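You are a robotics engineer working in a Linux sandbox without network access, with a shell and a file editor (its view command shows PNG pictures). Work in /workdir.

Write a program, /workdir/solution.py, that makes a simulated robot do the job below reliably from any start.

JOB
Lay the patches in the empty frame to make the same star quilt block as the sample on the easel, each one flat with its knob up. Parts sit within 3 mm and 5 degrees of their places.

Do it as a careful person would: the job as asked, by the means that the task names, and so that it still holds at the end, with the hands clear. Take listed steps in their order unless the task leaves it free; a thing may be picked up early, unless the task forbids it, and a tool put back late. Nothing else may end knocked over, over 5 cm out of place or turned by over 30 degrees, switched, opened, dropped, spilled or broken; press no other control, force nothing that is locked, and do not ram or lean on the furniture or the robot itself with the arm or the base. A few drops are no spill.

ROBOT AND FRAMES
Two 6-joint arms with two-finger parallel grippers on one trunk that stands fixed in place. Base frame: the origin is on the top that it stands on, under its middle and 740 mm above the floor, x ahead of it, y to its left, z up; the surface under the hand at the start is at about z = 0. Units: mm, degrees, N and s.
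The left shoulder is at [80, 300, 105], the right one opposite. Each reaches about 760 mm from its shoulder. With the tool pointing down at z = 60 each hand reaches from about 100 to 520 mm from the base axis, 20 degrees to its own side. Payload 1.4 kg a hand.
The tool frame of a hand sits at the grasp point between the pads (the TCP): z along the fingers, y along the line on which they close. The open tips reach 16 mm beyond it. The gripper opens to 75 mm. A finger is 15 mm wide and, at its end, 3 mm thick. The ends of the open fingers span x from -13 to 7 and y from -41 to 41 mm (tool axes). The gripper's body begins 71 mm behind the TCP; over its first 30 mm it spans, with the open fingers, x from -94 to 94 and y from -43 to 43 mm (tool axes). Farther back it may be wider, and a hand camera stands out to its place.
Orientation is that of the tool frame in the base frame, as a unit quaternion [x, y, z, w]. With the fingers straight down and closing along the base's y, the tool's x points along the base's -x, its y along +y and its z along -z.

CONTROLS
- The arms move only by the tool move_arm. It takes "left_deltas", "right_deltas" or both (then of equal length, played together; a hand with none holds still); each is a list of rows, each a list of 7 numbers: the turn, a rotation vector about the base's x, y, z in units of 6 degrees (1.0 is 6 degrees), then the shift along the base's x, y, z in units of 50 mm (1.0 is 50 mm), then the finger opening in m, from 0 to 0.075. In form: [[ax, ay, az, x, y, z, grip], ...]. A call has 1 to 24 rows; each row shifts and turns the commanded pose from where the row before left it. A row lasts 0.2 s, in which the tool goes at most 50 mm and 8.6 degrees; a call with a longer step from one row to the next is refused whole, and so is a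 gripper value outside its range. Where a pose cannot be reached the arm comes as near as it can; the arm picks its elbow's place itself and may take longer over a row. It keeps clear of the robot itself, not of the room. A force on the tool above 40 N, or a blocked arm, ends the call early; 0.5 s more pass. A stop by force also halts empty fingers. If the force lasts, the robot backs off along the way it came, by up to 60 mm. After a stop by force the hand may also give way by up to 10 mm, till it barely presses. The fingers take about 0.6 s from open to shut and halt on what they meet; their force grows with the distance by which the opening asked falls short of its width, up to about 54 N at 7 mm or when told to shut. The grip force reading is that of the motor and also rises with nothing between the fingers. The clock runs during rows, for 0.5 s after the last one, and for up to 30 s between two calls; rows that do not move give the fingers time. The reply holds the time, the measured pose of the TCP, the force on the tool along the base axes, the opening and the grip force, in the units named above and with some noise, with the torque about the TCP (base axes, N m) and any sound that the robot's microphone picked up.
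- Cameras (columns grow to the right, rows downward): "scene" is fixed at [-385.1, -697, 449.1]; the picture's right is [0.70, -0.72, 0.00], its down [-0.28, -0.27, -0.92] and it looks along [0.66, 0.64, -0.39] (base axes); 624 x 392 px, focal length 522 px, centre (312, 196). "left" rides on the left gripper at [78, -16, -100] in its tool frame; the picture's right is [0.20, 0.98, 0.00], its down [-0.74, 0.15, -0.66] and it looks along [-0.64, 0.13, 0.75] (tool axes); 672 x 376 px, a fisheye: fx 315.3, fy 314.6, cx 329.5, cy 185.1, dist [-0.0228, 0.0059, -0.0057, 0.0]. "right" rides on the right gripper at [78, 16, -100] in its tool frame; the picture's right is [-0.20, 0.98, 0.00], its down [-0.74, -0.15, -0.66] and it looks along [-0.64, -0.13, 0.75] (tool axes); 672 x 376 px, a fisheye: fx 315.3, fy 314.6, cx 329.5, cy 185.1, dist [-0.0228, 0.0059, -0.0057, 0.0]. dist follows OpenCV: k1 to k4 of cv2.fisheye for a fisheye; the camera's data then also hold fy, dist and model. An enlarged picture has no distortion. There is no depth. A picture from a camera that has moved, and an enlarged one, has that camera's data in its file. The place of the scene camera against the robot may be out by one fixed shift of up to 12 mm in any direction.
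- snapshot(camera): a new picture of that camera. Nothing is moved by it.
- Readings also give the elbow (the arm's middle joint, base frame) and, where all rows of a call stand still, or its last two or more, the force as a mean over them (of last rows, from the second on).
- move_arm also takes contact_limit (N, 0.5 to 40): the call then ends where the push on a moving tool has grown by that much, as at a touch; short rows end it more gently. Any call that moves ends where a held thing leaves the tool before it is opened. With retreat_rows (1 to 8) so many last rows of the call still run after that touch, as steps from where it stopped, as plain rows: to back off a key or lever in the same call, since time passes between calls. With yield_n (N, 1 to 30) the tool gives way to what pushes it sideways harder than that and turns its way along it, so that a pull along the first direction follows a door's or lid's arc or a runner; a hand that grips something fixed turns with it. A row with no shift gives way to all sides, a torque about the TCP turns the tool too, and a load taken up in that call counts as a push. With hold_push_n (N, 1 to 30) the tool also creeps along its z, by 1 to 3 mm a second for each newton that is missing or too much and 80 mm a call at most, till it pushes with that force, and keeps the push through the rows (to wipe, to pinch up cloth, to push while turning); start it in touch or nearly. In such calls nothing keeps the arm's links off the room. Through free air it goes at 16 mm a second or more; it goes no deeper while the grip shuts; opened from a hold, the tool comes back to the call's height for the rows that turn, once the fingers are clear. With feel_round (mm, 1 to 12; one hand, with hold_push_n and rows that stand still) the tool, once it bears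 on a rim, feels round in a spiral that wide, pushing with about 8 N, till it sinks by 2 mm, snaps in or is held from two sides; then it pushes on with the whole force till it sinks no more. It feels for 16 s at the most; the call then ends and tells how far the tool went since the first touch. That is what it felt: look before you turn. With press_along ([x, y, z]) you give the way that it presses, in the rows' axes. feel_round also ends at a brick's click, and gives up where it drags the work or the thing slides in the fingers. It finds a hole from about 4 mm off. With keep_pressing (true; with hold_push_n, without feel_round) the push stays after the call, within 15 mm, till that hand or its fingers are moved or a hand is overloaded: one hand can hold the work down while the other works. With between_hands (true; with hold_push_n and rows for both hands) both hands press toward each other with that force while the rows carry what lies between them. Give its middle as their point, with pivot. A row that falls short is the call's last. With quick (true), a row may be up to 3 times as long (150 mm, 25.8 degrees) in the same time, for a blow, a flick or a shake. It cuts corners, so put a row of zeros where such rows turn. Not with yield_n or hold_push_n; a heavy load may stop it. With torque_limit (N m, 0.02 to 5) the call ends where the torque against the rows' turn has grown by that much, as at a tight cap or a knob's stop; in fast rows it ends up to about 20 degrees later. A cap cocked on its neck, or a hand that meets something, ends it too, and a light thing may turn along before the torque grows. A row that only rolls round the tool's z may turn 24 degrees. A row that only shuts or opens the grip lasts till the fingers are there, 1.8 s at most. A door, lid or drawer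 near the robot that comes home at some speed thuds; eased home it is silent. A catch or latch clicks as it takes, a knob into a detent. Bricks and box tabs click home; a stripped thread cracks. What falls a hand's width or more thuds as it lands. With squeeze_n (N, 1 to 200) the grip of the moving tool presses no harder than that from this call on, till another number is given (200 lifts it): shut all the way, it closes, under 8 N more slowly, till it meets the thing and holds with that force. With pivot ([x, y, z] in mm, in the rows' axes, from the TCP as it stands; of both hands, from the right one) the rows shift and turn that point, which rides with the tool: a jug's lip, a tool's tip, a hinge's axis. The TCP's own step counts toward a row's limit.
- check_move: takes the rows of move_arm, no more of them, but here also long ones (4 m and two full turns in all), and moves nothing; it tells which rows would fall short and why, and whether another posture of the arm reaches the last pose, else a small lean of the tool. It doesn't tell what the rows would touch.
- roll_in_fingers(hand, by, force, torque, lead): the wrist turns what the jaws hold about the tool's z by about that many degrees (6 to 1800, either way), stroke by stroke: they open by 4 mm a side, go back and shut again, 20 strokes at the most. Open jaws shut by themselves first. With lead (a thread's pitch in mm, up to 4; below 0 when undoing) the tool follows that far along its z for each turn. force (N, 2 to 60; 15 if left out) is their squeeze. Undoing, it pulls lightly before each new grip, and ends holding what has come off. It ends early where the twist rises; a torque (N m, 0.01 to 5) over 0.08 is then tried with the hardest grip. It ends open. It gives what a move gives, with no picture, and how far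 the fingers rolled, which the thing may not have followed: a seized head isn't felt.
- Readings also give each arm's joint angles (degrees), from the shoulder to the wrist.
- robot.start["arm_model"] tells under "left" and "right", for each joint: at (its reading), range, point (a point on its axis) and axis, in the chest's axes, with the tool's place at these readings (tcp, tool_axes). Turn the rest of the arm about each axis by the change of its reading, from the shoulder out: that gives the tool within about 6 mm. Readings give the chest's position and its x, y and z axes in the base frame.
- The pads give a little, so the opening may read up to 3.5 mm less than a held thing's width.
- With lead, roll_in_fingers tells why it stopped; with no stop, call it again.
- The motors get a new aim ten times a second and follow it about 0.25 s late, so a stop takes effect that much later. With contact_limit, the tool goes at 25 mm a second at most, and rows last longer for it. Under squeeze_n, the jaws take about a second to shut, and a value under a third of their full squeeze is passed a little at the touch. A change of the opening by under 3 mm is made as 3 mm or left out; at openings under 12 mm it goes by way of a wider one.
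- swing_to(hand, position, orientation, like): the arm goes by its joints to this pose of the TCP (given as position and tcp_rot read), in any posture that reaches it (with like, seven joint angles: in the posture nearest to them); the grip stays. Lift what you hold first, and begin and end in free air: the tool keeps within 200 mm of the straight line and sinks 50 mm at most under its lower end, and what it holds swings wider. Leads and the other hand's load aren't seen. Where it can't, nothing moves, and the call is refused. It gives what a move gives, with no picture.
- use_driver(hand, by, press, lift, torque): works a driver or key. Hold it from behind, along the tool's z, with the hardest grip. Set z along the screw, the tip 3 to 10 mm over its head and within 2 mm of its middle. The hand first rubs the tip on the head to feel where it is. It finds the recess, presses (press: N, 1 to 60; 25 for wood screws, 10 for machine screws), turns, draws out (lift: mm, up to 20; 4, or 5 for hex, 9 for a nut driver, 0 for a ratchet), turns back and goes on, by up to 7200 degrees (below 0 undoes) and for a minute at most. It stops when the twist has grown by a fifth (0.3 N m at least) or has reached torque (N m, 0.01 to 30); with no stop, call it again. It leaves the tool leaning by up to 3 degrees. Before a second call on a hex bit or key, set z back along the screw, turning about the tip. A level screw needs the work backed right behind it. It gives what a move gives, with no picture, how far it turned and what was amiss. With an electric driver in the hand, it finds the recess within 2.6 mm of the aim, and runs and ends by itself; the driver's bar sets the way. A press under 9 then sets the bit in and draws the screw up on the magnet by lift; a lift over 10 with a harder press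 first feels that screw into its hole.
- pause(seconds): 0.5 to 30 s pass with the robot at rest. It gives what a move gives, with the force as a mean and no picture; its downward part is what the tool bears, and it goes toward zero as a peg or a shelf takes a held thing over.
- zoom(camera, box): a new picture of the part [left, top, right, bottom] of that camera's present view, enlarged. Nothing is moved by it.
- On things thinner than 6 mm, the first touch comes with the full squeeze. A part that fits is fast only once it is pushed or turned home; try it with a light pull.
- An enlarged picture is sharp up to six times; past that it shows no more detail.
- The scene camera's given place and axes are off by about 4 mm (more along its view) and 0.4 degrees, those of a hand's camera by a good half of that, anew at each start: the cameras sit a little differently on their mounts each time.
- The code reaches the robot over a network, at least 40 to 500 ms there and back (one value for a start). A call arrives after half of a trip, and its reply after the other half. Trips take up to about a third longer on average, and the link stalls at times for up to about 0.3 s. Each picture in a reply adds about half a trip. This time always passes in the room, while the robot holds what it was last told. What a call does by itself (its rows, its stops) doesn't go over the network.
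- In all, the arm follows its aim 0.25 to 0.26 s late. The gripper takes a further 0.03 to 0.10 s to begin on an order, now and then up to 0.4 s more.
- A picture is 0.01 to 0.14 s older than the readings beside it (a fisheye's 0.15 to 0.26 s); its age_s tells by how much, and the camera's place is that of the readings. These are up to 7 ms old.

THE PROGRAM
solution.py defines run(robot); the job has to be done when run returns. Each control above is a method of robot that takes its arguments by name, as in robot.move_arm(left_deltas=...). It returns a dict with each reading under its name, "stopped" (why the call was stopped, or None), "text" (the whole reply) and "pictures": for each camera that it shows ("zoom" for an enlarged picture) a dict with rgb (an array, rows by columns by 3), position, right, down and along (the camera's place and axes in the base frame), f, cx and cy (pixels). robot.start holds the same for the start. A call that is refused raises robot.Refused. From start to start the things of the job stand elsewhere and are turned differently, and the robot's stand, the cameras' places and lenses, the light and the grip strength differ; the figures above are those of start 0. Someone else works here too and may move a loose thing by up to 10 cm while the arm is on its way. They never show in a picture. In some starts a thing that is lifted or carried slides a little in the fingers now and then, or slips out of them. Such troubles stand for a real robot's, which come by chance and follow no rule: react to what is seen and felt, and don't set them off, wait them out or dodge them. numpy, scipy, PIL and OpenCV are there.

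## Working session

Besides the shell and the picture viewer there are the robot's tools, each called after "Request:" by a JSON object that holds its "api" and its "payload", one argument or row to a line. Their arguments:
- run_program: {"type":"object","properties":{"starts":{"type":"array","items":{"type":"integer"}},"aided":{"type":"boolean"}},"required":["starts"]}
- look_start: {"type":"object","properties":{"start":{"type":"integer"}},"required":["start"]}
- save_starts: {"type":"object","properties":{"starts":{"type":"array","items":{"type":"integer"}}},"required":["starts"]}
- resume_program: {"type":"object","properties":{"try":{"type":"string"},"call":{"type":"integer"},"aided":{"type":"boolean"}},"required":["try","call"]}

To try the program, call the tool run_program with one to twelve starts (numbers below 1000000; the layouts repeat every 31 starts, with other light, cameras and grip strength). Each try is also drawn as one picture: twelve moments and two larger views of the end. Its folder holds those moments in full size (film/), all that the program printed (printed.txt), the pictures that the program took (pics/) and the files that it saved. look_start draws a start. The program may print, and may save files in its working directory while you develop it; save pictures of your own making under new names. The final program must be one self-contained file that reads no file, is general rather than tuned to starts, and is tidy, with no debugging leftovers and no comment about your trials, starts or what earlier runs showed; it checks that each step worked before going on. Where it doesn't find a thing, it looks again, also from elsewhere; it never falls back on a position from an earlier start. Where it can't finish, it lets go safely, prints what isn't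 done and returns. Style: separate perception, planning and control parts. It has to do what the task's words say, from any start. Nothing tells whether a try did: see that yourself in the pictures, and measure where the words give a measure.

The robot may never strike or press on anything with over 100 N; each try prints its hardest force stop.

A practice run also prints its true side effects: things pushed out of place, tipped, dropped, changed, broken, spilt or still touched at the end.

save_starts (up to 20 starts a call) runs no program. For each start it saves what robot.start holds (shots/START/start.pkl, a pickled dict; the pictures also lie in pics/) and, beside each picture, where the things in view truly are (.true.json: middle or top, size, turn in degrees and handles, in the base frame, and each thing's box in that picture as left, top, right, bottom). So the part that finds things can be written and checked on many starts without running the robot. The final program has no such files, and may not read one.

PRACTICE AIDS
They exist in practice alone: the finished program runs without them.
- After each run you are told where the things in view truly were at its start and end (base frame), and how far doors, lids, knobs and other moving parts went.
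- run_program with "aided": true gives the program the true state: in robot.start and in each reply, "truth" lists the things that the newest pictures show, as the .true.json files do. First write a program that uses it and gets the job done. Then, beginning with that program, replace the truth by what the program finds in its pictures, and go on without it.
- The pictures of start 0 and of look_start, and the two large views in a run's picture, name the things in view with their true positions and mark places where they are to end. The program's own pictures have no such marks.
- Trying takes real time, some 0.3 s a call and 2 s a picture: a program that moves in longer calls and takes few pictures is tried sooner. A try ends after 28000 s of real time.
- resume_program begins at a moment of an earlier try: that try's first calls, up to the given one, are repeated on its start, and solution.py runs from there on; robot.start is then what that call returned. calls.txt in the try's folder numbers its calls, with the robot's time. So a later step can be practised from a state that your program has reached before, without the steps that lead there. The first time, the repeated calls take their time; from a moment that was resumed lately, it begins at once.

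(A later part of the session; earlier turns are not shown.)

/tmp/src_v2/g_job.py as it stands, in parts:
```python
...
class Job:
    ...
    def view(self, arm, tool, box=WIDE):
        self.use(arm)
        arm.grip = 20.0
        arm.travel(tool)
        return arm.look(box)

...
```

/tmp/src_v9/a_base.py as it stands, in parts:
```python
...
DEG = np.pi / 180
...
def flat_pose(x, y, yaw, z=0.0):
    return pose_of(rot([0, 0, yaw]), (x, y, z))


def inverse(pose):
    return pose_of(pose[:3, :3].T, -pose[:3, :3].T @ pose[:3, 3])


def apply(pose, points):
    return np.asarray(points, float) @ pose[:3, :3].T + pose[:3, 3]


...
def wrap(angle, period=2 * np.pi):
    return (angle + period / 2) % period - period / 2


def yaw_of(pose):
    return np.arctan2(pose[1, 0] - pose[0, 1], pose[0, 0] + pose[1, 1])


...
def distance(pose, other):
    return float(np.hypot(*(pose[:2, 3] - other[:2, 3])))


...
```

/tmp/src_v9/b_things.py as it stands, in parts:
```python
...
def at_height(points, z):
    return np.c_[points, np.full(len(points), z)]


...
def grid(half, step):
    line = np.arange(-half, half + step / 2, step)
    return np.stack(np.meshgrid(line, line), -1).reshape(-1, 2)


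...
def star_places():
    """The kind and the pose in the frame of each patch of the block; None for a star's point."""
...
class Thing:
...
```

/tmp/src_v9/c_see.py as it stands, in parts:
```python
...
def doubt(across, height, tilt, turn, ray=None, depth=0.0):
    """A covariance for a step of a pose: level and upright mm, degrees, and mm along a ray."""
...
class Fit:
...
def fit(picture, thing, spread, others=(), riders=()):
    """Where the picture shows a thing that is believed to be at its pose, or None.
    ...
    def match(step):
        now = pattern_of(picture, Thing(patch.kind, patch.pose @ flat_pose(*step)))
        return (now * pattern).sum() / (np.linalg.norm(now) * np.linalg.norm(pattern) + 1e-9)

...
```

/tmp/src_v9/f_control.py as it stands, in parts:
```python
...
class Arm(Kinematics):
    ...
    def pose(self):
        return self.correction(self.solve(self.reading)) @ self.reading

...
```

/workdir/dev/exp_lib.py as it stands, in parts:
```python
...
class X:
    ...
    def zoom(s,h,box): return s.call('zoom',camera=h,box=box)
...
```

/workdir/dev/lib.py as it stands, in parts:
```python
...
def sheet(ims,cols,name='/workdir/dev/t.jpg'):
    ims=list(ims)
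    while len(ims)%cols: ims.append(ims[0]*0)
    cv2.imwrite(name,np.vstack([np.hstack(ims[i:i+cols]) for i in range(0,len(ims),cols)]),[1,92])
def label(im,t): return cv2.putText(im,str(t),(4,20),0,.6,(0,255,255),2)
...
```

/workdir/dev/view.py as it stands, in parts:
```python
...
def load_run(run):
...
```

Request:
{"api": "run_program", "payload": {
  "starts": [170,171,172,173,174,175,176,177,178,179,180,181]
}}

```text
start 170: the program ran to its end; ended at 1030 s after 541 calls; force stops 0; side effects: none; picture: runs/035_start170/film.png
truly, at the start (base frame, mm): centre patch middle [512.0, 301.0, 11.0], turned -178.0 degrees; blue point patch middle [378.0, 285.0, 11.0], turned 173.0 degrees; blue point patch middle [257.0, -405.0, 11.0], turned 96.0 degrees; blue point patch middle [355.0, 184.0, 11.0], turned 146.0 degrees; blue point patch middle [512.0, -186.0, 11.0], turned -64.0 degrees; green point patch middle [475.0, -375.0, 11.0], turned -137.0 degrees; green point patch middle [273.0, 374.0, 11.0], turned -130.0 degrees; green point patch middle [424.0, 392.0, 11.0], turned 29.0 degrees; green point patch middle [95.0, -125.0, 11.0], turned 109.0 degrees; large triangle patch middle [501.0, 76.0, 11.0], turned 116.0 degrees; large triangle patch middle [123.0, 21.0, 11.0], turned 114.0 degrees; large triangle patch middle [218.0, -259.0, 11.0], turned 177.0 degrees; large triangle patch middle [519.0, -60.0, 11.0], turned -88.0 degrees; corner patch middle [363.0, -352.0, 11.0], turned 161.0 degrees; corner patch middle [118.0, 137.0, 11.0], turned -178.0 degrees; corner patch middle [119.0, 203.0, 11.0], turned 74.0 degrees
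truly, at the end (base frame, mm): centre patch middle [310.0, 1.0, 19.0], turned -180.0 degrees; blue point patch middle [285.0, 68.0, 19.0], turned 0.0 degrees; blue point patch middle [244.0, -24.0, 19.0], turned 91.0 degrees; blue point patch middle [377.0, 22.0, 19.0], turned -90.0 degrees; blue point patch middle [334.0, -67.0, 19.0], turned -180.0 degrees; green point patch middle [243.0, 24.0, 19.0], turned 90.0 degrees; green point patch middle [333.0, 67.0, 19.0], turned -1.0 degrees; green point patch middle [377.0, -23.0, 19.0], turned -90.0 degrees; green point patch middle [286.0, -67.0, 19.0], turned -179.0 degrees; large triangle patch middle [310.0, 69.0, 19.0], turned 0.0 degrees; large triangle patch middle [378.0, 0.0, 19.0], turned -90.0 degrees; large triangle patch middle [242.0, -1.0, 19.0], turned 89.0 degrees; large triangle patch middle [310.0, -68.0, 19.0], turned -180.0 degrees; corner patch middle [242.0, -68.0, 19.0], turned -90.0 degrees; corner patch middle [378.0, 68.0, 19.0], turned -180.0 degrees; corner patch middle [378.0, -68.0, 19.0], turned -90.0 degrees

start 171: the program ran to its end; ended at 887 s after 466 calls; force stops 0; side effects: none; picture: runs/035_start171/film.png
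truly, at the start (base frame, mm): centre patch middle [504.0, 109.0, 11.0], turned -85.0 degrees; blue point patch middle [498.0, -9.0, 11.0], turned -5.0 degrees; blue point patch middle [294.0, -342.0, 11.0], turned -28.0 degrees; blue point patch middle [491.0, 215.0, 11.0], turned -101.0 degrees; blue point patch middle [381.0, -251.0, 11.0], turned 179.0 degrees; green point patch middle [363.0, 118.0, 11.0], turned 93.0 degrees; green point patch middle [182.0, 219.0, 11.0], turned -85.0 degrees; green point patch middle [165.0, -230.0, 11.0], turned 37.0 degrees; large triangle patch middle [472.0, 339.0, 11.0], turned 147.0 degrees; large triangle patch middle [176.0, -405.0, 11.0], turned 0.0 degrees; large triangle patch middle [385.0, -369.0, 11.0], turned -94.0 degrees; large triangle patch middle [498.0, -110.0, 11.0], turned 85.0 degrees; corner patch middle [485.0, -440.0, 11.0], turned -60.0 degrees; corner patch middle [272.0, 110.0, 11.0], turned -26.0 degrees; corner patch middle [112.0, 162.0, 11.0], turned -45.0 degrees; corner patch middle [553.0, -329.0, 11.0], turned 167.0 degrees
truly, at the end (base frame, mm): centre patch middle [310.0, -50.0, 19.0], turned -90.0 degrees; blue point patch middle [333.0, -117.0, 19.0], turned -180.0 degrees; blue point patch middle [243.0, -74.0, 19.0], turned 90.0 degrees; blue point patch middle [378.0, -27.0, 19.0], turned -90.0 degrees; blue point patch middle [287.0, 18.0, 19.0], turned 0.0 degrees; green point patch middle [287.0, -116.0, 19.0], turned -179.0 degrees; green point patch middle [333.0, 17.0, 19.0], turned 0.0 degrees; green point patch middle [243.0, -28.0, 19.0], turned 91.0 degrees; green point patch middle [376.0, -74.0, 19.0], turned -90.0 degrees; large triangle patch middle [310.0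, 19.0, 19.0], turned 0.0 degrees; large triangle patch middle [242.0, -52.0, 19.0], turned 90.0 degrees; large triangle patch middle [379.0, -49.0, 19.0], turned -90.0 degrees; large triangle patch middle [310.0, -119.0, 19.0], turned 180.0 degrees; corner patch middle [242.0, -118.0, 19.0], turned 90.0 degrees; corner patch middle [378.0, 18.0, 19.0], turned -90.0 degrees; corner patch middle [242.0, 18.0, 19.0], turned 0.0 degrees

start 172: the program ran to its end; ended at 954 s after 472 calls; force stops 0; side effects: none; picture: runs/035_start172/film.png
truly, at the start (base frame, mm): centre patch middle [415.0, 322.0, 11.0], turned 63.0 degrees; blue point patch middle [470.0, 135.0, 11.0], turned -26.0 degrees; blue point patch middle [432.0, -359.0, 11.0], turned -86.0 degrees; blue point patch middle [199.0, 378.0, 11.0], turned -71.0 degrees; blue point patch middle [271.0, -148.0, 11.0], turned 0.0 degrees; green point patch middle [311.0, 448.0, 11.0], turned 146.0 degrees; green point patch middle [392.0, 516.0, 11.0], turned 10.0 degrees; green point patch middle [219.0, -224.0, 11.0], turned 98.0 degrees; large triangle patch middle [599.0, 292.0, 11.0], turned 89.0 degrees; large triangle patch middle [118.0, 13.0, 11.0], turned -59.0 degrees; large triangle patch middle [382.0, -117.0, 11.0], turned -128.0 degrees; large triangle patch middle [254.0, 281.0, 11.0], turned 175.0 degrees; corner patch middle [186.0, -297.0, 11.0], turned 53.0 degrees; corner patch middle [87.0, 138.0, 11.0], turned 68.0 degrees; corner patch middle [497.0, 473.0, 11.0], turned -8.0 degrees; corner patch middle [249.0, -59.0, 11.0], turned 173.0 degrees
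truly, at the end (base frame, mm): centre patch middle [311.0, 100.0, 19.0], turned 0.0 degrees; blue point patch middle [378.0, 124.0, 19.0], turned -91.0 degrees; blue point patch middle [333.0, 33.0, 19.0], turned 180.0 degrees; blue point patch middle [287.0, 167.0, 19.0], turned 0.0 degrees; blue point patch middle [243.0, 77.0, 19.0], turned 90.0 degrees; green point patch middle [244.0, 123.0, 19.0], turned 94.0 degrees; green point patch middle [378.0, 78.0, 19.0], turned -89.0 degrees; green point patch middle [334.0, 167.0, 19.0], turned 0.0 degrees; green point patch middle [287.0, 34.0, 19.0], turned -180.0 degrees; large triangle patch middle [310.0, 32.0, 19.0], turned -180.0 degrees; large triangle patch middle [311.0, 169.0, 19.0], turned 0.0 degrees; large triangle patch middle [242.0, 99.0, 19.0], turned 90.0 degrees; large triangle patch middle [379.0, 101.0, 19.0], turned -90.0 degrees; corner patch middle [242.0, 32.0, 19.0], turned 180.0 degrees; corner patch middle [242.0, 168.0, 19.0], turned 90.0 degrees; corner patch middle [378.0, 32.0, 19.0], turned -90.0 degrees

start 173: the program ran to its end; ended at 877 s after 424 calls; force stops 0; side effects: none; picture: runs/035_start173/film.png
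truly, at the start (base frame, mm): centre patch middle [574.0, -93.0, 11.0], turned -96.0 degrees; blue point patch middle [529.0, -221.0, 11.0], turned -20.0 degrees; blue point patch middle [451.0, -511.0, 11.0], turned -74.0 degrees; blue point patch middle [478.0, 44.0, 11.0], turned -157.0 degrees; blue point patch middle [232.0, -502.0, 11.0], turned -123.0 degrees; green point patch middle [123.0, -656.0, 11.0], turned -25.0 degrees; green point patch middle [393.0, 35.0, 11.0], turned 41.0 degrees; green point patch middle [100.0, 31.0, 11.0], turned -112.0 degrees; green point patch middle [100.0, -473.0, 11.0], turned -16.0 degrees; large triangle patch middle [372.0, -80.0, 11.0], turned 58.0 degrees; large triangle patch middle [476.0, -648.0, 11.0], turned 156.0 degrees; large triangle patch middle [555.0, -505.0, 11.0], turned 85.0 degrees; large triangle patch middle [505.0, -376.0, 11.0], turned 81.0 degrees; corner patch middle [227.0, -587.0, 11.0], turned -173.0 degrees; corner patch middle [283.0, 136.0, 11.0], turned -173.0 degrees; corner patch middle [218.0, -139.0, 11.0], turned -98.0 degrees
truly, at the end (base frame, mm): centre patch middle [310.0, -301.0, 19.0], turned -180.0 degrees; blue point patch middle [335.0, -368.0, 19.0], turned -180.0 degrees; blue point patch middle [287.0, -233.0, 19.0], turned -1.0 degrees; blue point patch middle [243.0, -324.0, 19.0], turned 90.0 degrees; blue point patch middle [376.0, -277.0, 19.0], turned -90.0 degrees; green point patch middle [334.0, -233.0, 19.0], turned 0.0 degrees; green point patch middle [243.0, -277.0, 19.0], turned 90.0 degrees; green point patch middle [287.0, -368.0, 19.0], turned -180.0 degrees; green point patch middle [377.0, -323.0, 19.0], turned -90.0 degrees; large triangle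 patch middle [378.0, -300.0, 19.0], turned -90.0 degrees; large triangle patch middle [311.0, -368.0, 19.0], turned 180.0 degrees; large triangle patch middle [242.0, -301.0, 19.0], turned 90.0 degrees; large triangle patch middle [310.0, -232.0, 19.0], turned 0.0 degrees; corner patch middle [242.0, -232.0, 19.0], turned -90.0 degrees; corner patch middle [378.0, -368.0, 19.0], turned -180.0 degrees; corner patch middle [378.0, -232.0, 19.0], turned 180.0 degrees

start 174: the program ran to its end; ended at 929 s after 493 calls; force stops 0; side effects: none; picture: runs/035_start174/film.png
truly, at the start (base frame, mm): centre patch middle [490.0, -187.0, 11.0], turned -76.0 degrees; blue point patch middle [329.0, 11.0, 11.0], turned 162.0 degrees; blue point patch middle [394.0, -575.0, 11.0], turned 103.0 degrees; blue point patch middle [145.0, -17.0, 11.0], turned 169.0 degrees; blue point patch middle [110.0, -481.0, 11.0], turned -179.0 degrees; green point patch middle [114.0, -621.0, 11.0], turned -112.0 degrees; green point patch middle [146.0, -215.0, 11.0], turned -137.0 degrees; green point patch middle [276.0, -70.0, 11.0], turned -12.0 degrees; green point patch middle [522.0, -440.0, 11.0], turned -135.0 degrees; large triangle patch middle [399.0, 152.0, 11.0], turned 133.0 degrees; large triangle patch middle [284.0, -686.0, 11.0], turned -6.0 degrees; large triangle patch middle [431.0, -733.0, 11.0], turned -95.0 degrees; large triangle patch middle [436.0, -482.0, 11.0], turned 114.0 degrees; corner patch middle [206.0, -581.0, 11.0], turned -98.0 degrees; corner patch middle [534.0, -64.0, 11.0], turned -72.0 degrees; corner patch middle [310.0, 111.0, 11.0], turned -9.0 degrees
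truly, at the end (base frame, mm): centre patch middle [311.0, -300.0, 19.0], turned -90.0 degrees; blue point patch middle [286.0, -234.0, 19.0], turned 0.0 degrees; blue point patch middle [333.0, -367.0, 19.0], turned 180.0 degrees; blue point patch middle [377.0, -277.0, 19.0], turned -90.0 degrees; blue point patch middle [244.0, -323.0, 19.0], turned 90.0 degrees; green point patch middle [335.0, -233.0, 19.0], turned 0.0 degrees; green point patch middle [286.0, -367.0, 19.0], turned -180.0 degrees; green point patch middle [377.0, -323.0, 19.0], turned -90.0 degrees; green point patch middle [243.0, -277.0, 19.0], turned 90.0 degrees; large triangle patch middle [309.0, -368.0, 19.0], turned -180.0 degrees; large triangle patch middle [311.0, -231.0, 19.0], turned 0.0 degrees; large triangle patch middle [242.0, -301.0, 19.0], turned 90.0 degrees; large triangle patch middle [379.0, -300.0, 19.0], turned -90.0 degrees; corner patch middle [242.0, -368.0, 19.0], turned 0.0 degrees; corner patch middle [378.0, -368.0, 19.0], turned -180.0 degrees; corner patch middle [378.0, -232.0, 19.0], turned -90.0 degrees

start 175: the program ran to its end; ended at 1064 s after 462 calls; force stops 0; side effects: none; picture: runs/035_start175/film.png
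truly, at the start (base frame, mm): centre patch middle [539.0, -152.0, 11.0], turned -65.0 degrees; blue point patch middle [147.0, 15.0, 11.0], turned -12.0 degrees; blue point patch middle [43.0, -537.0, 11.0], turned -161.0 degrees; blue point patch middle [77.0, -159.0, 11.0], turned -96.0 degrees; blue point patch middle [153.0, -254.0, 11.0], turned 37.0 degrees; green point patch middle [215.0, -593.0, 11.0], turned -47.0 degrees; green point patch middle [354.0, -148.0, 11.0], turned 179.0 degrees; green point patch middle [176.0, 89.0, 11.0], turned 95.0 degrees; green point patch middle [249.0, -688.0, 11.0], turned -123.0 degrees; large triangle patch middle [392.0, -3.0, 11.0], turned -61.0 degrees; large triangle patch middle [372.0, -515.0, 11.0], turned 128.0 degrees; large triangle patch middle [507.0, -597.0, 11.0], turned -65.0 degrees; large triangle patch middle [481.0, -309.0, 11.0], turned -115.0 degrees; corner patch middle [495.0, -484.0, 11.0], turned -99.0 degrees; corner patch middle [287.0, 39.0, 11.0], turned 19.0 degrees; corner patch middle [79.0, -66.0, 11.0], turned -170.0 degrees
truly, at the end (base frame, mm): centre patch middle [311.0, -300.0, 19.0], turned -90.0 degrees; blue point patch middle [245.0, -323.0, 19.0], turned 89.0 degrees; blue point patch middle [286.0, -233.0, 19.0], turned 0.0 degrees; blue point patch middle [377.0, -277.0, 19.0], turned -90.0 degrees; blue point patch middle [334.0, -367.0, 19.0], turned -180.0 degrees; green point patch middle [244.0, -277.0, 19.0], turned 90.0 degrees; green point patch middle [378.0, -324.0, 19.0], turned -90.0 degrees; green point patch middle [333.0, -234.0, 19.0], turned 0.0 degrees; green point patch middle [286.0, -367.0, 19.0], turned 180.0 degrees; large triangle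 patch middle [242.0, -301.0, 19.0], turned 90.0 degrees; large triangle patch middle [309.0, -231.0, 19.0], turned 0.0 degrees; large triangle patch middle [310.0, -369.0, 19.0], turned -180.0 degrees; large triangle patch middle [379.0, -299.0, 19.0], turned -90.0 degrees; corner patch middle [242.0, -368.0, 19.0], turned 0.0 degrees; corner patch middle [378.0, -232.0, 19.0], turned 0.0 degrees; corner patch middle [378.0, -368.0, 19.0], turned 90.0 degrees

start 176: the program ran to its end; ended at 860 s after 473 calls; force stops 0; side effects: none; picture: runs/035_start176/film.png
truly, at the start (base frame, mm): centre patch middle [603.0, -48.0, 11.0], turned 36.0 degrees; blue point patch middle [132.0, -146.0, 11.0], turned -146.0 degrees; blue point patch middle [161.0, -283.0, 11.0], turned 171.0 degrees; blue point patch middle [207.0, 184.0, 11.0], turned -22.0 degrees; blue point patch middle [284.0, -507.0, 11.0], turned -95.0 degrees; green point patch middle [291.0, -388.0, 11.0], turned 49.0 degrees; green point patch middle [285.0, 71.0, 11.0], turned 141.0 degrees; green point patch middle [155.0, 3.0, 11.0], turned -9.0 degrees; green point patch middle [526.0, -216.0, 11.0], turned -82.0 degrees; large triangle patch middle [454.0, 185.0, 11.0], turned -84.0 degrees; large triangle patch middle [488.0, -325.0, 11.0], turned 0.0 degrees; large triangle patch middle [491.0, -589.0, 11.0], turned 56.0 degrees; large triangle patch middle [509.0, -412.0, 11.0], turned 18.0 degrees; corner patch middle [77.0, -591.0, 11.0], turned -3.0 degrees; corner patch middle [295.0, -50.0, 11.0], turned -1.0 degrees; corner patch middle [394.0, -3.0, 11.0], turned 162.0 degrees
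truly, at the end (base frame, mm): centre patch middle [310.0, -200.0, 19.0], turned 0.0 degrees; blue point patch middle [286.0, -132.0, 19.0], turned 0.0 degrees; blue point patch middle [335.0, -267.0, 19.0], turned 180.0 degrees; blue point patch middle [243.0, -223.0, 19.0], turned 89.0 degrees; blue point patch middle [377.0, -177.0, 19.0], turned -90.0 degrees; green point patch middle [243.0, -176.0, 19.0], turned 91.0 degrees; green point patch middle [334.0, -133.0, 19.0], turned -1.0 degrees; green point patch middle [377.0, -224.0, 19.0], turned -90.0 degrees; green point patch middle [287.0, -268.0, 19.0], turned -180.0 degrees; large triangle patch middle [311.0, -269.0, 19.0], turned 180.0 degrees; large triangle patch middle [378.0, -200.0, 19.0], turned -90.0 degrees; large triangle patch middle [241.0, -199.0, 19.0], turned 90.0 degrees; large triangle patch middle [310.0, -132.0, 19.0], turned 0.0 degrees; corner patch middle [378.0, -268.0, 19.0], turned -180.0 degrees; corner patch middle [378.0, -132.0, 19.0], turned 0.0 degrees; corner patch middle [242.0, -132.0, 19.0], turned -180.0 degrees

start 177: the program ran to its end; ended at 971 s after 460 calls; force stops 0; side effects: none; picture: runs/035_start177/film.png
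truly, at the start (base frame, mm): centre patch middle [619.0, 64.0, 11.0], turned -75.0 degrees; blue point patch middle [371.0, 271.0, 11.0], turned 88.0 degrees; blue point patch middle [132.0, -187.0, 11.0], turned 93.0 degrees; blue point patch middle [296.0, 298.0, 11.0], turned -179.0 degrees; blue point patch middle [404.0, -271.0, 11.0], turned -117.0 degrees; green point patch middle [234.0, -211.0, 11.0], turned -107.0 degrees; green point patch middle [387.0, 204.0, 11.0], turned 175.0 degrees; green point patch middle [525.0, 240.0, 11.0], turned 161.0 degrees; green point patch middle [531.0, -338.0, 11.0], turned 62.0 degrees; large triangle patch middle [137.0, 194.0, 11.0], turned -130.0 degrees; large triangle patch middle [486.0, -170.0, 11.0], turned 159.0 degrees; large triangle patch middle [338.0, -470.0, 11.0], turned -99.0 degrees; large triangle patch middle [489.0, -1.0, 11.0], turned -145.0 degrees; corner patch middle [140.0, -83.0, 11.0], turned 96.0 degrees; corner patch middle [90.0, 9.0, 11.0], turned 39.0 degrees; corner patch middle [257.0, 132.0, 11.0], turned 166.0 degrees
truly, at the end (base frame, mm): centre patch middle [309.0, -51.0, 19.0], turned -90.0 degrees; blue point patch middle [377.0, -27.0, 19.0], turned -90.0 degrees; blue point patch middle [335.0, -117.0, 19.0], turned 180.0 degrees; blue point patch middle [285.0, 16.0, 19.0], turned 0.0 degrees; blue point patch middle [243.0, -74.0, 19.0], turned 89.0 degrees; green point patch middle [377.0, -73.0, 19.0], turned -90.0 degrees; green point patch middle [333.0, 15.0, 19.0], turned 0.0 degrees; green point patch middle [243.0, -28.0, 19.0], turned 90.0 degrees; green point patch middle [286.0, -117.0, 19.0], turned -180.0 degrees; large triangle patch middle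 [241.0, -50.0, 19.0], turned 90.0 degrees; large triangle patch middle [310.0, 18.0, 19.0], turned 0.0 degrees; large triangle patch middle [378.0, -50.0, 19.0], turned -90.0 degrees; large triangle patch middle [310.0, -118.0, 19.0], turned -180.0 degrees; corner patch middle [242.0, -118.0, 19.0], turned -90.0 degrees; corner patch middle [378.0, -118.0, 19.0], turned 0.0 degrees; corner patch middle [378.0, 18.0, 19.0], turned 90.0 degrees

start 178: the program ran to its end; ended at 914 s after 428 calls; force stops 0; side effects: none; picture: runs/035_start178/film.png
truly, at the start (base frame, mm): centre patch middle [397.0, -28.0, 11.0], turned -105.0 degrees; blue point patch middle [94.0, -15.0, 11.0], turned -14.0 degrees; blue point patch middle [364.0, -497.0, 11.0], turned -17.0 degrees; blue point patch middle [203.0, -100.0, 11.0], turned -96.0 degrees; blue point patch middle [220.0, -520.0, 11.0], turned -100.0 degrees; green point patch middle [471.0, -486.0, 11.0], turned -60.0 degrees; green point patch middle [34.0, 152.0, 11.0], turned -22.0 degrees; green point patch middle [73.0, -86.0, 11.0], turned 82.0 degrees; green point patch middle [295.0, -530.0, 11.0], turned -15.0 degrees; large triangle patch middle [388.0, 149.0, 11.0], turned -98.0 degrees; large triangle patch middle [475.0, -590.0, 11.0], turned 160.0 degrees; large triangle patch middle [246.0, -609.0, 11.0], turned -176.0 degrees; large triangle patch middle [417.0, -230.0, 11.0], turned 85.0 degrees; corner patch middle [395.0, -675.0, 11.0], turned -176.0 degrees; corner patch middle [175.0, -25.0, 11.0], turned 58.0 degrees; corner patch middle [253.0, 161.0, 11.0], turned 57.0 degrees
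truly, at the end (base frame, mm): centre patch middle [261.0, -250.0, 19.0], turned 180.0 degrees; blue point patch middle [284.0, -319.0, 19.0], turned -180.0 degrees; blue point patch middle [327.0, -226.0, 19.0], turned -90.0 degrees; blue point patch middle [193.0, -275.0, 19.0], turned 89.0 degrees; blue point patch middle [237.0, -183.0, 19.0], turned 0.0 degrees; green point patch middle [282.0, -183.0, 19.0], turned 1.0 degrees; green point patch middle [237.0, -317.0, 19.0], turned 180.0 degrees; green point patch middle [194.0, -227.0, 19.0], turned 90.0 degrees; green point patch middle [327.0, -274.0, 19.0], turned -90.0 degrees; large triangle patch middle [192.0, -250.0, 19.0], turned 90.0 degrees; large triangle patch middle [260.0, -319.0, 19.0], turned -180.0 degrees; large triangle patch middle [260.0, -181.0, 19.0], turned 0.0 degrees; large triangle patch middle [328.0, -250.0, 19.0], turned -90.0 degrees; corner patch middle [192.0, -318.0, 19.0], turned 180.0 degrees; corner patch middle [192.0, -182.0, 19.0], turned 90.0 degrees; corner patch middle [328.0, -318.0, 19.0], turned -90.0 degrees

start 179: the program ran to its end; ended at 911 s after 477 calls; force stops 0; side effects: none; picture: runs/035_start179/film.png
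truly, at the start (base frame, mm): centre patch middle [517.0, 218.0, 11.0], turned 63.0 degrees; blue point patch middle [186.0, 308.0, 11.0], turned 72.0 degrees; blue point patch middle [278.0, -430.0, 11.0], turned 173.0 degrees; blue point patch middle [309.0, 397.0, 11.0], turned -114.0 degrees; blue point patch middle [123.0, 66.0, 11.0], turned -127.0 degrees; green point patch middle [363.0, -441.0, 11.0], turned 4.0 degrees; green point patch middle [386.0, 295.0, 11.0], turned 19.0 degrees; green point patch middle [161.0, -265.0, 11.0], turned -8.0 degrees; large triangle patch middle [153.0, 439.0, 11.0], turned -136.0 degrees; large triangle patch middle [494.0, -296.0, 11.0], turned -120.0 degrees; large triangle patch middle [373.0, -271.0, 11.0], turned 175.0 degrees; large triangle patch middle [511.0, -70.0, 11.0], turned 86.0 degrees; corner patch middle [249.0, -167.0, 11.0], turned -9.0 degrees; corner patch middle [256.0, 211.0, 11.0], turned 29.0 degrees; corner patch middle [343.0, 202.0, 11.0], turned -54.0 degrees; corner patch middle [161.0, -155.0, 11.0], turned 45.0 degrees
truly, at the end (base frame, mm): centre patch middle [310.0, 0.0, 19.0], turned 0.0 degrees; blue point patch middle [243.0, -24.0, 19.0], turned 90.0 degrees; blue point patch middle [334.0, -66.0, 19.0], turned -180.0 degrees; blue point patch middle [377.0, 25.0, 19.0], turned -90.0 degrees; blue point patch middle [286.0, 68.0, 19.0], turned 0.0 degrees; green point patch middle [377.0, -22.0, 19.0], turned -91.0 degrees; green point patch middle [244.0, 22.0, 19.0], turned 90.0 degrees; green point patch middle [333.0, 66.0, 19.0], turned 0.0 degrees; green point patch middle [285.0, -67.0, 19.0], turned -180.0 degrees; large triangle patch middle [309.0, 69.0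, 19.0], turned 0.0 degrees; large triangle patch middle [241.0, -1.0, 19.0], turned 90.0 degrees; large triangle patch middle [378.0, 1.0, 19.0], turned -90.0 degrees; large triangle patch middle [310.0, -68.0, 19.0], turned 180.0 degrees; corner patch middle [242.0, -68.0, 19.0], turned 90.0 degrees; corner patch middle [242.0, 68.0, 19.0], turned 90.0 degrees; corner patch middle [378.0, 68.0, 19.0], turned -90.0 degrees

start 180: the program ran to its end; ended at 851 s after 442 calls; force stops 0; side effects: none; picture: runs/035_start180/film.png
truly, at the start (base frame, mm): centre patch middle [450.0, -65.0, 11.0], turned 45.0 degrees; blue point patch middle [240.0, -131.0, 11.0], turned 19.0 degrees; blue point patch middle [491.0, -730.0, 11.0], turned -142.0 degrees; blue point patch middle [148.0, -196.0, 11.0], turned -59.0 degrees; blue point patch middle [445.0, -498.0, 11.0], turned -139.0 degrees; green point patch middle [299.0, -597.0, 11.0], turned 83.0 degrees; green point patch middle [314.0, -93.0, 11.0], turned -155.0 degrees; green point patch middle [537.0, -358.0, 11.0], turned 91.0 degrees; green point patch middle [224.0, -613.0, 11.0], turned 168.0 degrees; large triangle patch middle [312.0, 115.0, 11.0], turned -159.0 degrees; large triangle patch middle [308.0, -519.0, 11.0], turned 169.0 degrees; large triangle patch middle [74.0, -461.0, 11.0], turned -134.0 degrees; large triangle patch middle [467.0, -340.0, 11.0], turned -79.0 degrees; corner patch middle [403.0, -584.0, 11.0], turned 0.0 degrees; corner patch middle [111.0, 86.0, 11.0], turned 110.0 degrees; corner patch middle [285.0, -7.0, 11.0], turned 139.0 degrees
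truly, at the end (base frame, mm): centre patch middle [311.0, -301.0, 19.0], turned 0.0 degrees; blue point patch middle [378.0, -276.0, 19.0], turned -90.0 degrees; blue point patch middle [334.0, -367.0, 19.0], turned -179.0 degrees; blue point patch middle [243.0, -324.0, 19.0], turned 90.0 degrees; blue point patch middle [287.0, -233.0, 19.0], turned 0.0 degrees; green point patch middle [243.0, -276.0, 19.0], turned 90.0 degrees; green point patch middle [377.0, -323.0, 19.0], turned -90.0 degrees; green point patch middle [286.0, -367.0, 19.0], turned -180.0 degrees; green point patch middle [333.0, -233.0, 19.0], turned 0.0 degrees; large triangle patch middle [379.0, -300.0, 19.0], turned -90.0 degrees; large triangle patch middle [242.0, -301.0, 19.0], turned 90.0 degrees; large triangle patch middle [310.0, -368.0, 19.0], turned -179.0 degrees; large triangle patch middle [310.0, -232.0, 19.0], turned 0.0 degrees; corner patch middle [242.0, -232.0, 19.0], turned 90.0 degrees; corner patch middle [242.0, -368.0, 19.0], turned 0.0 degrees; corner patch middle [378.0, -232.0, 19.0], turned 90.0 degrees

start 181: the program ran to its end; ended at 1074 s after 474 calls; force stops 0; side effects: none; picture: runs/035_start181/film.png
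truly, at the start (base frame, mm): centre patch middle [361.0, -26.0, 11.0], turned -87.0 degrees; blue point patch middle [387.0, -490.0, 11.0], turned -82.0 degrees; blue point patch middle [452.0, -6.0, 11.0], turned -15.0 degrees; blue point patch middle [552.0, -355.0, 11.0], turned -27.0 degrees; green point patch middle [63.0, -525.0, 11.0], turned -82.0 degrees; green point patch middle [242.0, 88.0, 11.0], turned 141.0 degrees; green point patch middle [566.0, -11.0, 11.0], turned -87.0 degrees; green point patch middle [342.0, -359.0, 11.0], turned -45.0 degrees; large triangle patch middle [351.0, 183.0, 11.0], turned 125.0 degrees; large triangle patch middle [478.0, -550.0, 11.0], turned -80.0 degrees; large triangle patch middle [266.0, -554.0, 11.0], turned 89.0 degrees; large triangle patch middle [482.0, -232.0, 11.0], turned 96.0 degrees; corner patch middle [242.0, -430.0, 11.0], turned -65.0 degrees; corner patch middle [241.0, 258.0, 11.0], turned -65.0 degrees; corner patch middle [211.0, 12.0, 11.0], turned 117.0 degrees; corner patch middle [450.0, -370.0, 11.0], turned 15.0 degrees
truly, at the end (base frame, mm): centre patch middle [310.0, -199.0, 19.0], turned -90.0 degrees; blue point patch middle [376.0, -177.0, 19.0], turned -90.0 degrees; blue point patch middle [244.0, -223.0, 19.0], turned 90.0 degrees; blue point patch middle [285.0, -133.0, 19.0], turned 0.0 degrees; blue point patch middle [333.0, -265.0, 19.0], turned -180.0 degrees; green point patch middle [243.0, -177.0, 19.0], turned 90.0 degrees; green point patch middle [376.0, -223.0, 19.0], turned -89.0 degrees; green point patch middle [287.0, -266.0, 19.0], turned -180.0 degrees; green point patch middle [333.0, -132.0, 19.0], turned 0.0 degrees; large triangle patch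 middle [311.0, -268.0, 19.0], turned 180.0 degrees; large triangle patch middle [241.0, -200.0, 19.0], turned 90.0 degrees; large triangle patch middle [309.0, -132.0, 19.0], turned 0.0 degrees; large triangle patch middle [379.0, -200.0, 19.0], turned -90.0 degrees; corner patch middle [242.0, -132.0, 19.0], turned 0.0 degrees; corner patch middle [378.0, -268.0, 19.0], turned -90.0 degrees; corner patch middle [378.0, -132.0, 19.0], turned 90.0 degrees
```

View /workdir/runs/035_start172/film.png

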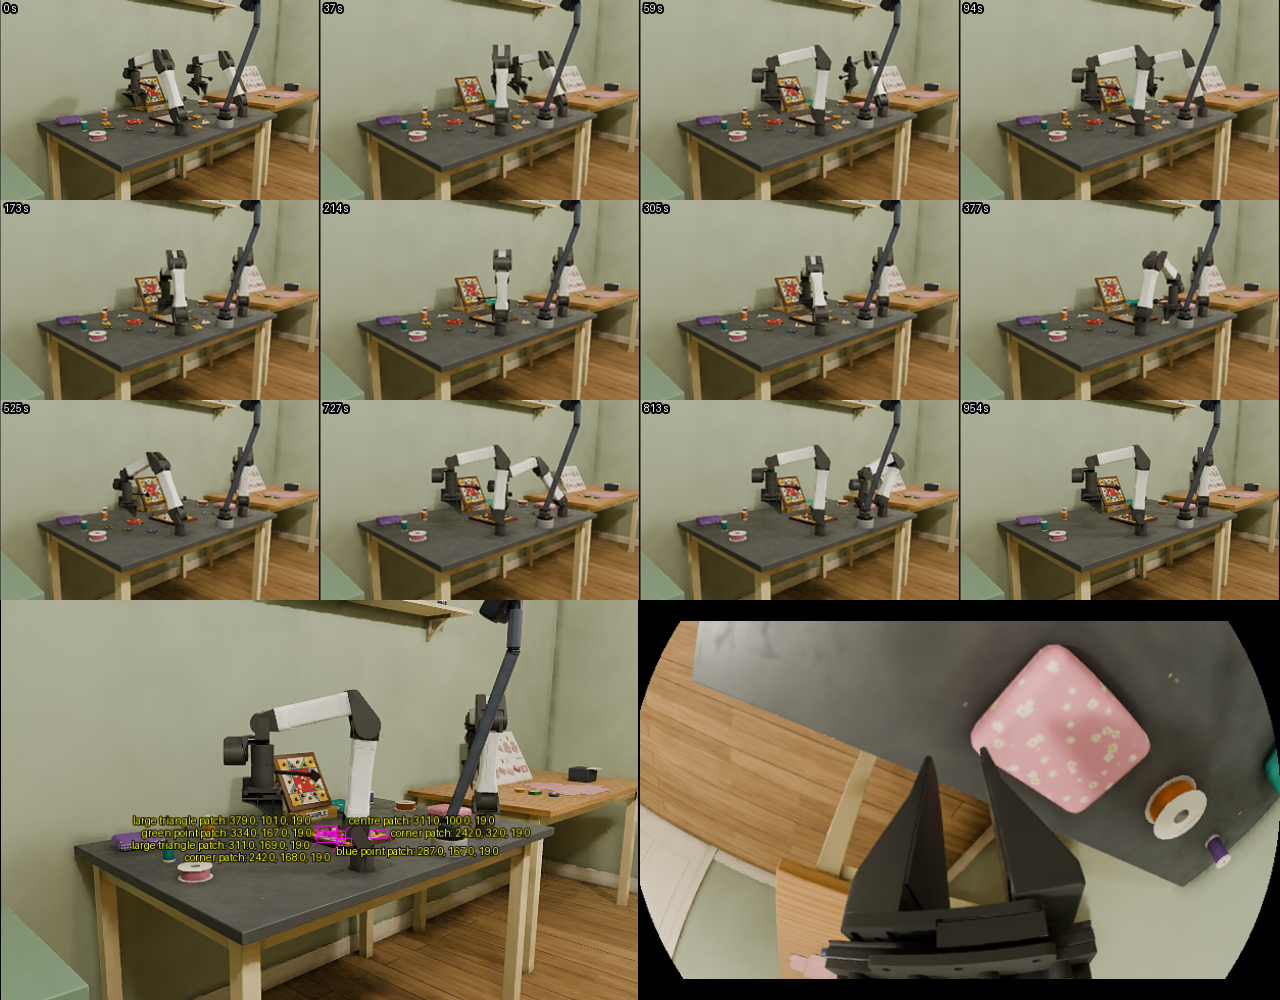

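```bash
cd /workdir && ls runs/035_start172/ runs/035_start172/film; ls runs/035_start172/pics | tail -5; cat runs/035_start172/pics/$(ls runs/035_start172/pics | grep json | tail -1); cat runs/035_start*/printed.txt | head; tail -5 runs/035_start172/calls.txt; cat dev/rect.py
```

```text
runs/035_start172/:
calls.txt
film
film.png
pics
printed.txt
solution.py

runs/035_start172/film:
00_0s.png
01_37s.png
02_59s.png
03_94s.png
04_173s.png
05_214s.png
06_305s.png
07_377s.png
08_525s.png
09_727s.png
10_813s.png
11_954s.png
516_zoom.png
519_zoom.json
519_zoom.png
522_zoom.json
522_zoom.png
{"position": [321.3, 60.5, 238.0], "right": [-0.9957, -0.0581, 0.0715], "down": [-0.0123, 0.8526, 0.5224], "along": [-0.0913, 0.5194, -0.8497], "f": 224.5, "cx": 334.5, "cy": 389.8, "age_s": 0.185}468 940.9 s move_arm
469 942.6 s move_arm
470 942.8 s zoom
471 950.8 s move_arm
472 954.3 s move_arm
"""rect.py RUN x y half idx... : rectified crops about a spot in the frame, with nominal outlines"""
import sys; A=sys.argv[1:]; sys.argv=['x']; exec(open('/workdir/dev/view.py').read().split("if __name__")[0])
D,pic=load_run(A[0]); x,y,half=map(float,A[1:4]); ims=[]; step=half/190
for i in map(int,A[4:]):
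    P=pic(i); fr=[t for t in P.things if t.kind=='frame'][0].pose
    c,_=P.from_above(fr@flat_pose(x,y,0,16),half,step)
    im=np.ascontiguousarray((cv2.cvtColor(c,cv2.COLOR_LAB2BGR)**.7*255).astype(np.uint8))
    for k,T in star_places():
        p=(apply(T,at_height(SHAPES[k or 'blue'].outline,0))[:,:2]-[x,y]+half)/step
        cv2.polylines(im,[(p*16).astype(np.int32)],True,(255,0,255),1,cv2.LINE_AA,4)
    ims.append(label(np.ascontiguousarray(im[::-1]),i))
sheet(ims,4)
```

```bash
cd /workdir && export OMP_NUM_THREADS=1 OPENBLAS_NUM_THREADS=1 && cat > dev/raw.py <<'E'
"""raw.py RUN x y half [ids]: rectified crops of a final-build run about a base spot (camera poses as read)"""
import sys,json; A=sys.argv[1:]
exec(open('/workdir/dev/lib.py').read())
d=glob.glob(f'/workdir/runs/{A[0]}*')[0]; x,y,half=map(float,A[1:4]); ims=[]
for f in sorted(glob.glob(d+'/pics/*zoom.json'),key=lambda f:int(f.split('/')[-1].split('_')[0])):
    n=int(f.split('/')[-1].split('_')[0]); c=json.load(open(f)); R=np.c_[c['right'],c['down'],c['along']]
    tcp=np.array(c['position'])+R@[0,-5,126]
    if len(A)==4:
        if np.hypot(tcp[0]-x,tcp[1]-y)<half: print(n,tcp.round(),end=' | ')
    elif str(n) in A[4:]:
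        im=cv2.imread(f[:-4]+'png'); pts=at_height(grid(half,half/200)+[x,y],16.0); s=(pts-c['position'])@R
        px=(c['f']*s[:,:2]/s[:,2:]+[c['cx'],c['cy']]).astype(np.float32).reshape(401,401,2)
        ims.append(label(np.ascontiguousarray((255*(cv2.remap(im,px,None,cv2.INTER_CUBIC)[::-1]/255.)**.7).astype(np.uint8)),n))
if ims: sheet(ims,4)
E
python3 dev/raw.py 035_start172 236 130 30
```

```text
259 [238. 100.  42.] | 469 [251. 133.  67.] | 474 [253. 131.  49.] | 479 [252. 131.  49.] | 481 [252. 131.  51.] | 483 [252. 131.  47.] | 488 [251. 130.  50.] | 490 [253. 133.  47.] | 496 [250. 132.  51.] | 499 [251. 132.  50.] | 501 [252. 132.  41.] | 504 [252. 132.  62.] | 
```

```bash
cd /workdir && export OMP_NUM_THREADS=1 OPENBLAS_NUM_THREADS=1 && python3 dev/raw.py 035_start172 240 130 55 469 474 479 481 483 488 490 496 499 501 504 507 510 513 516 519
```

```text
(no output)
```

View /workdir/dev/t.jpg

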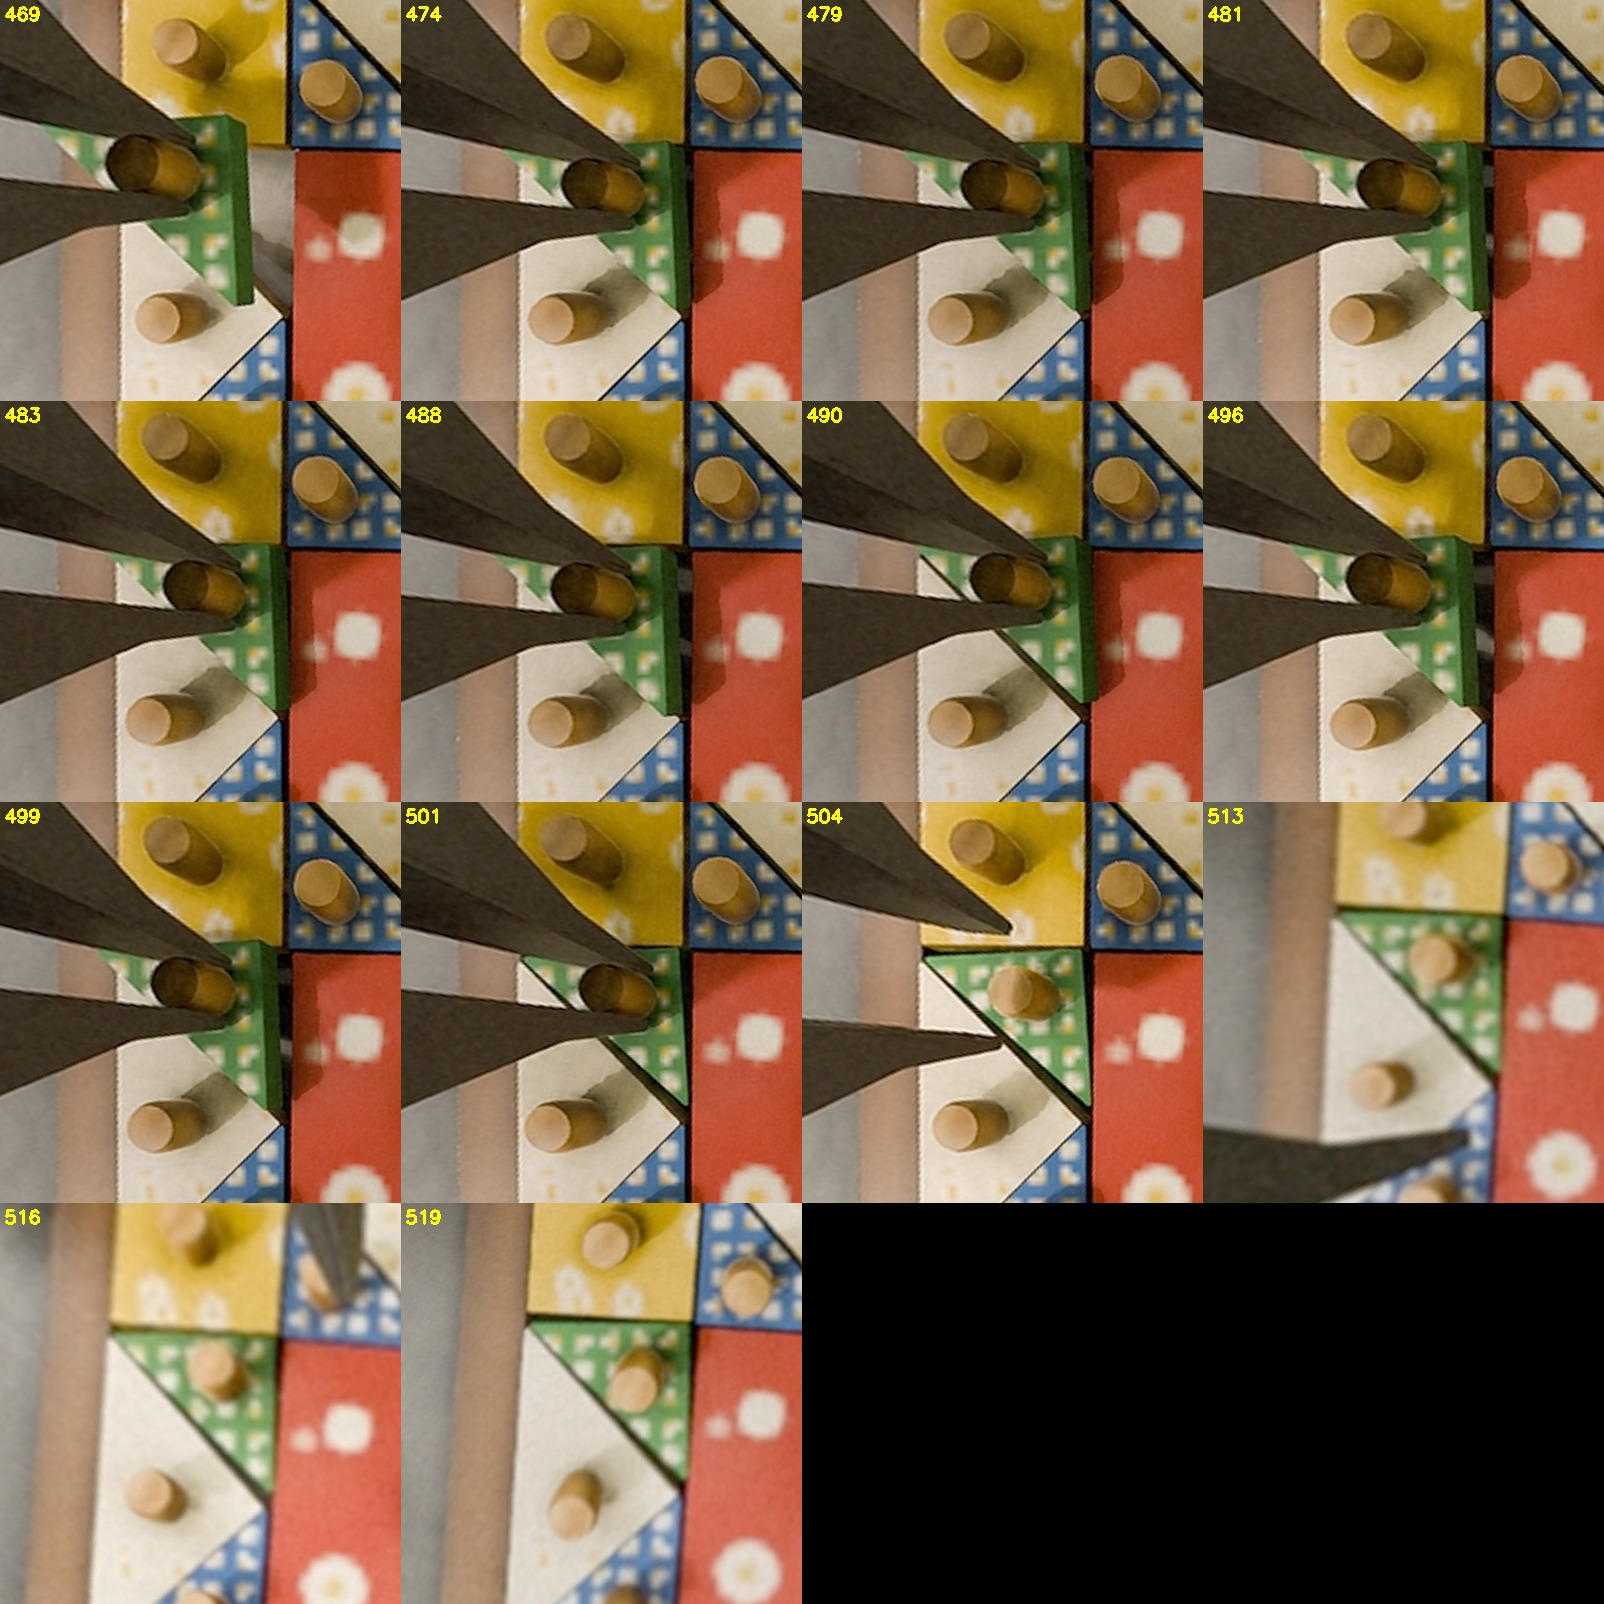

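```bash
cd /workdir && export OMP_NUM_THREADS=1 OPENBLAS_NUM_THREADS=1 && cat dev/yaws.py | head -30; cat > dev/t51.py <<'E'
import sys,re
A=sys.argv[1:]; sys.argv=['x']
exec(open('/workdir/dev/view.py').read().split("if __name__")[0])
from multiprocessing import Pool
def cases(run):
    D,pic=load_run(run); out=[]; kind=None
    for l in open(f'/workdir/runs/{run}/notes.txt'):
        m=re.match(r'\[(\d+) p(-?\d+) (\d+)s\] (\S+) ?(.*)',l)
        if not m: continue
        if m[4]=='MOVE': kind=m[5].split()[0]
        if m[4]=='laid' and kind in('blue','green'):
            P=pic(int(m[2])); fr=[t for t in P.things if t.kind=='frame'][0].pose; pts=[t for t in P.things if t.kind==kind]
            if not pts: continue
            t=pts[0]; loc=inverse(fr)@t.pose
            nom=min((T for k,T in star_places() if not k),key=lambda T:distance(T,loc))
            others=[Thing(k,fr@T) for k,T in star_places() if k]
            truth=None
            if P.truth:
                c=apply(t.pose,[8.96,8.96,0])[:2]
                tr=[x for x in P.truth if x['name'].startswith(kind) and np.hypot(*(x['centre'][:2]-c))<8]
                if tr: truth=wrap(tr[0]['yaw'],90)
            out.append((run,int(m[2]),P,t,others,fr@nom,truth))
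    return out
def job(run):
    R=[]
    for run,i,P,t,others,nom,truth in cases(run):
        y=lambda T:wrap(yaw_of(T)-yaw_of(nom))/DEG
        r=[y(t.pose)]
        for extra in (0,3.5,-3.5):
            f=fit(P,Thing(t.kind,t.pose@flat_pose(0,0,extra*DEG)),doubt(.4,.3,.2,2.5),others)
            r+=[y(f.pose),f.support] if f else [9,0]
        R.append((run,i,t.kind,truth,*r,f.shown))
    return R
if __name__=='__main__':
    runs=[d.split('/')[-1] for a in A for d in sorted(glob.glob(f'/workdir/runs/{a}*'))]
    with Pool(3) as p: R=sum(p.map(job,runs),[])
    pickle.dump(R,open('/tmp/t51.pkl','wb')); V=np.array([r[4:] for r in R])
    print(len(R),'believed sd',V[:,0].std(),'fit sd',V[:,1].std(),'start +3.5:',(V[:,3]-V[:,1]).mean(),(V[:,3]-V[:,1]).std(),'start -3.5',(V[:,5]-V[:,1]).mean(),(V[:,5]-V[:,1]).std(),'support',np.percentile(V[:,2],[5,25,50]))
    T=[(r[3],r[4],r[5]) for r in R if r[3] is not None]
    if T: T=np.array(T); print('with truth',len(T),'believed err',(T[:,1]-T[:,0]).std(),'fit err',(T[:,2]-T[:,0]).std())
    for r in R:
        if abs(r[5])>1.8 or r[3] and abs(r[3])>1.5: print(r[:4],np.round(r[4:],2))
E
time python3 dev/t51.py 033 034 030
```

```text
"""yaws.py RUNGLOB: yaw of each laid point by its print's lattice, beside the last print peak"""
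import sys,re; A=sys.argv[1:]; sys.argv=['x']; exec(open('/workdir/dev/view.py').read().split("if __name__")[0])
from multiprocessing import Pool
def lattice(P,T):
    pts=at_height(grid(31,.5),8); pl=apply(T,pts); c,sh=P.sample(P.project(pl))
    sh&=(outside_by(POINT.outline,pts)<-2)&~covered(P.eye,pl,[Thing('blue',T)])&(np.hypot(*pts[:,:2].T)>8)
    if sh.sum()<1000: return None
    p=pts[sh,:2]; v=np.log(c[sh,0]+16); v-=v.mean(); best=(0,0,0)
    for per in np.arange(7,11,.25):
        for a in np.arange(-8,8.1,.25):
            q=p@rot([0,0,a*DEG])[:2,:2]*2*np.pi/per
            s=sum(abs((v*np.exp(1j*k)).mean()) for k in (q[:,0],q[:,1],q[:,0]+q[:,1],q[:,0]-q[:,1]))/v.std()
            best=max(best,(s,a,per))
    return best
def one(d):
    D,pic=load_run(d[14:]); B=[k for k in D['keep'] if k[0]=='block'][-1]; ps=[pic(j) for j in range(B[1]-4,B[1]+1)]; ps=[P for P in ps if P.things]
    L=open(d+'/notes.txt').read().split('MOVE ')[1:]; out=[]
    for kind,pose,laid in B[2]:
        if kind not in('blue','green') or laid is None: continue
        r=[lattice(P,P.things[0].pose@levelled(pose,8)@flat_pose(*apply(inverse(pose),laid[:3,3])[:2],0)) for P in ps]; r=np.array([x for x in r if x])
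        seg=[s for s in L if re.search(r'\] \[ *%s +%s *\] lay'%tuple(re.escape(('%.1f'%v)) for v in pose[:2,3]),s.split('\n')[0])]
        s=seg[-1] if seg else ''; s=s[:s.rfind(' down ')]; pr=re.findall(r'print (\S+) \[(.*?)\]',s)
        out.append(f"{d[14:]} {kind:5} lattice {np.median(r[:,1]):5.1f} sd {r[:,1].std():.1f} per {np.median(r[:,2])} believed {difference(laid,pose)[5]/DEG:5.1f} print {pr[-1] if pr else ''}")
    return out
if __name__=='__main__':
    with Pool(4) as p:
        for o in p.imap(one,sorted(glob.glob(f'/workdir/runs/{A[0]}*'))): print('\n'.join(o))
178 believed sd 0.4307889201419971 fit sd 0.5486003145150835 start +3.5: 0.6114894534958084 1.021420625665771 start -3.5 -0.665108955646336 1.0986992588274531 support [0.59 0.73 0.81]
with truth 42 believed err 0.6396985696341415 fit err 0.5971833686256922
('033_start20', 126, 'blue', 0.0) [ 0.43  2.32  0.44  4.7   0.45 -2.44  0.51  0.62]
('034_start12', 176, 'green', -2.0) [-1.81 -2.    0.89 -1.79  0.87 -2.19  0.87  0.76]
('034_start27', 110, 'green', None) [0.31 1.83 0.85 1.94 0.89 1.66 0.87 0.75]
real	0m20.980s
user	0m26.697s
sys	0m0.827s
```

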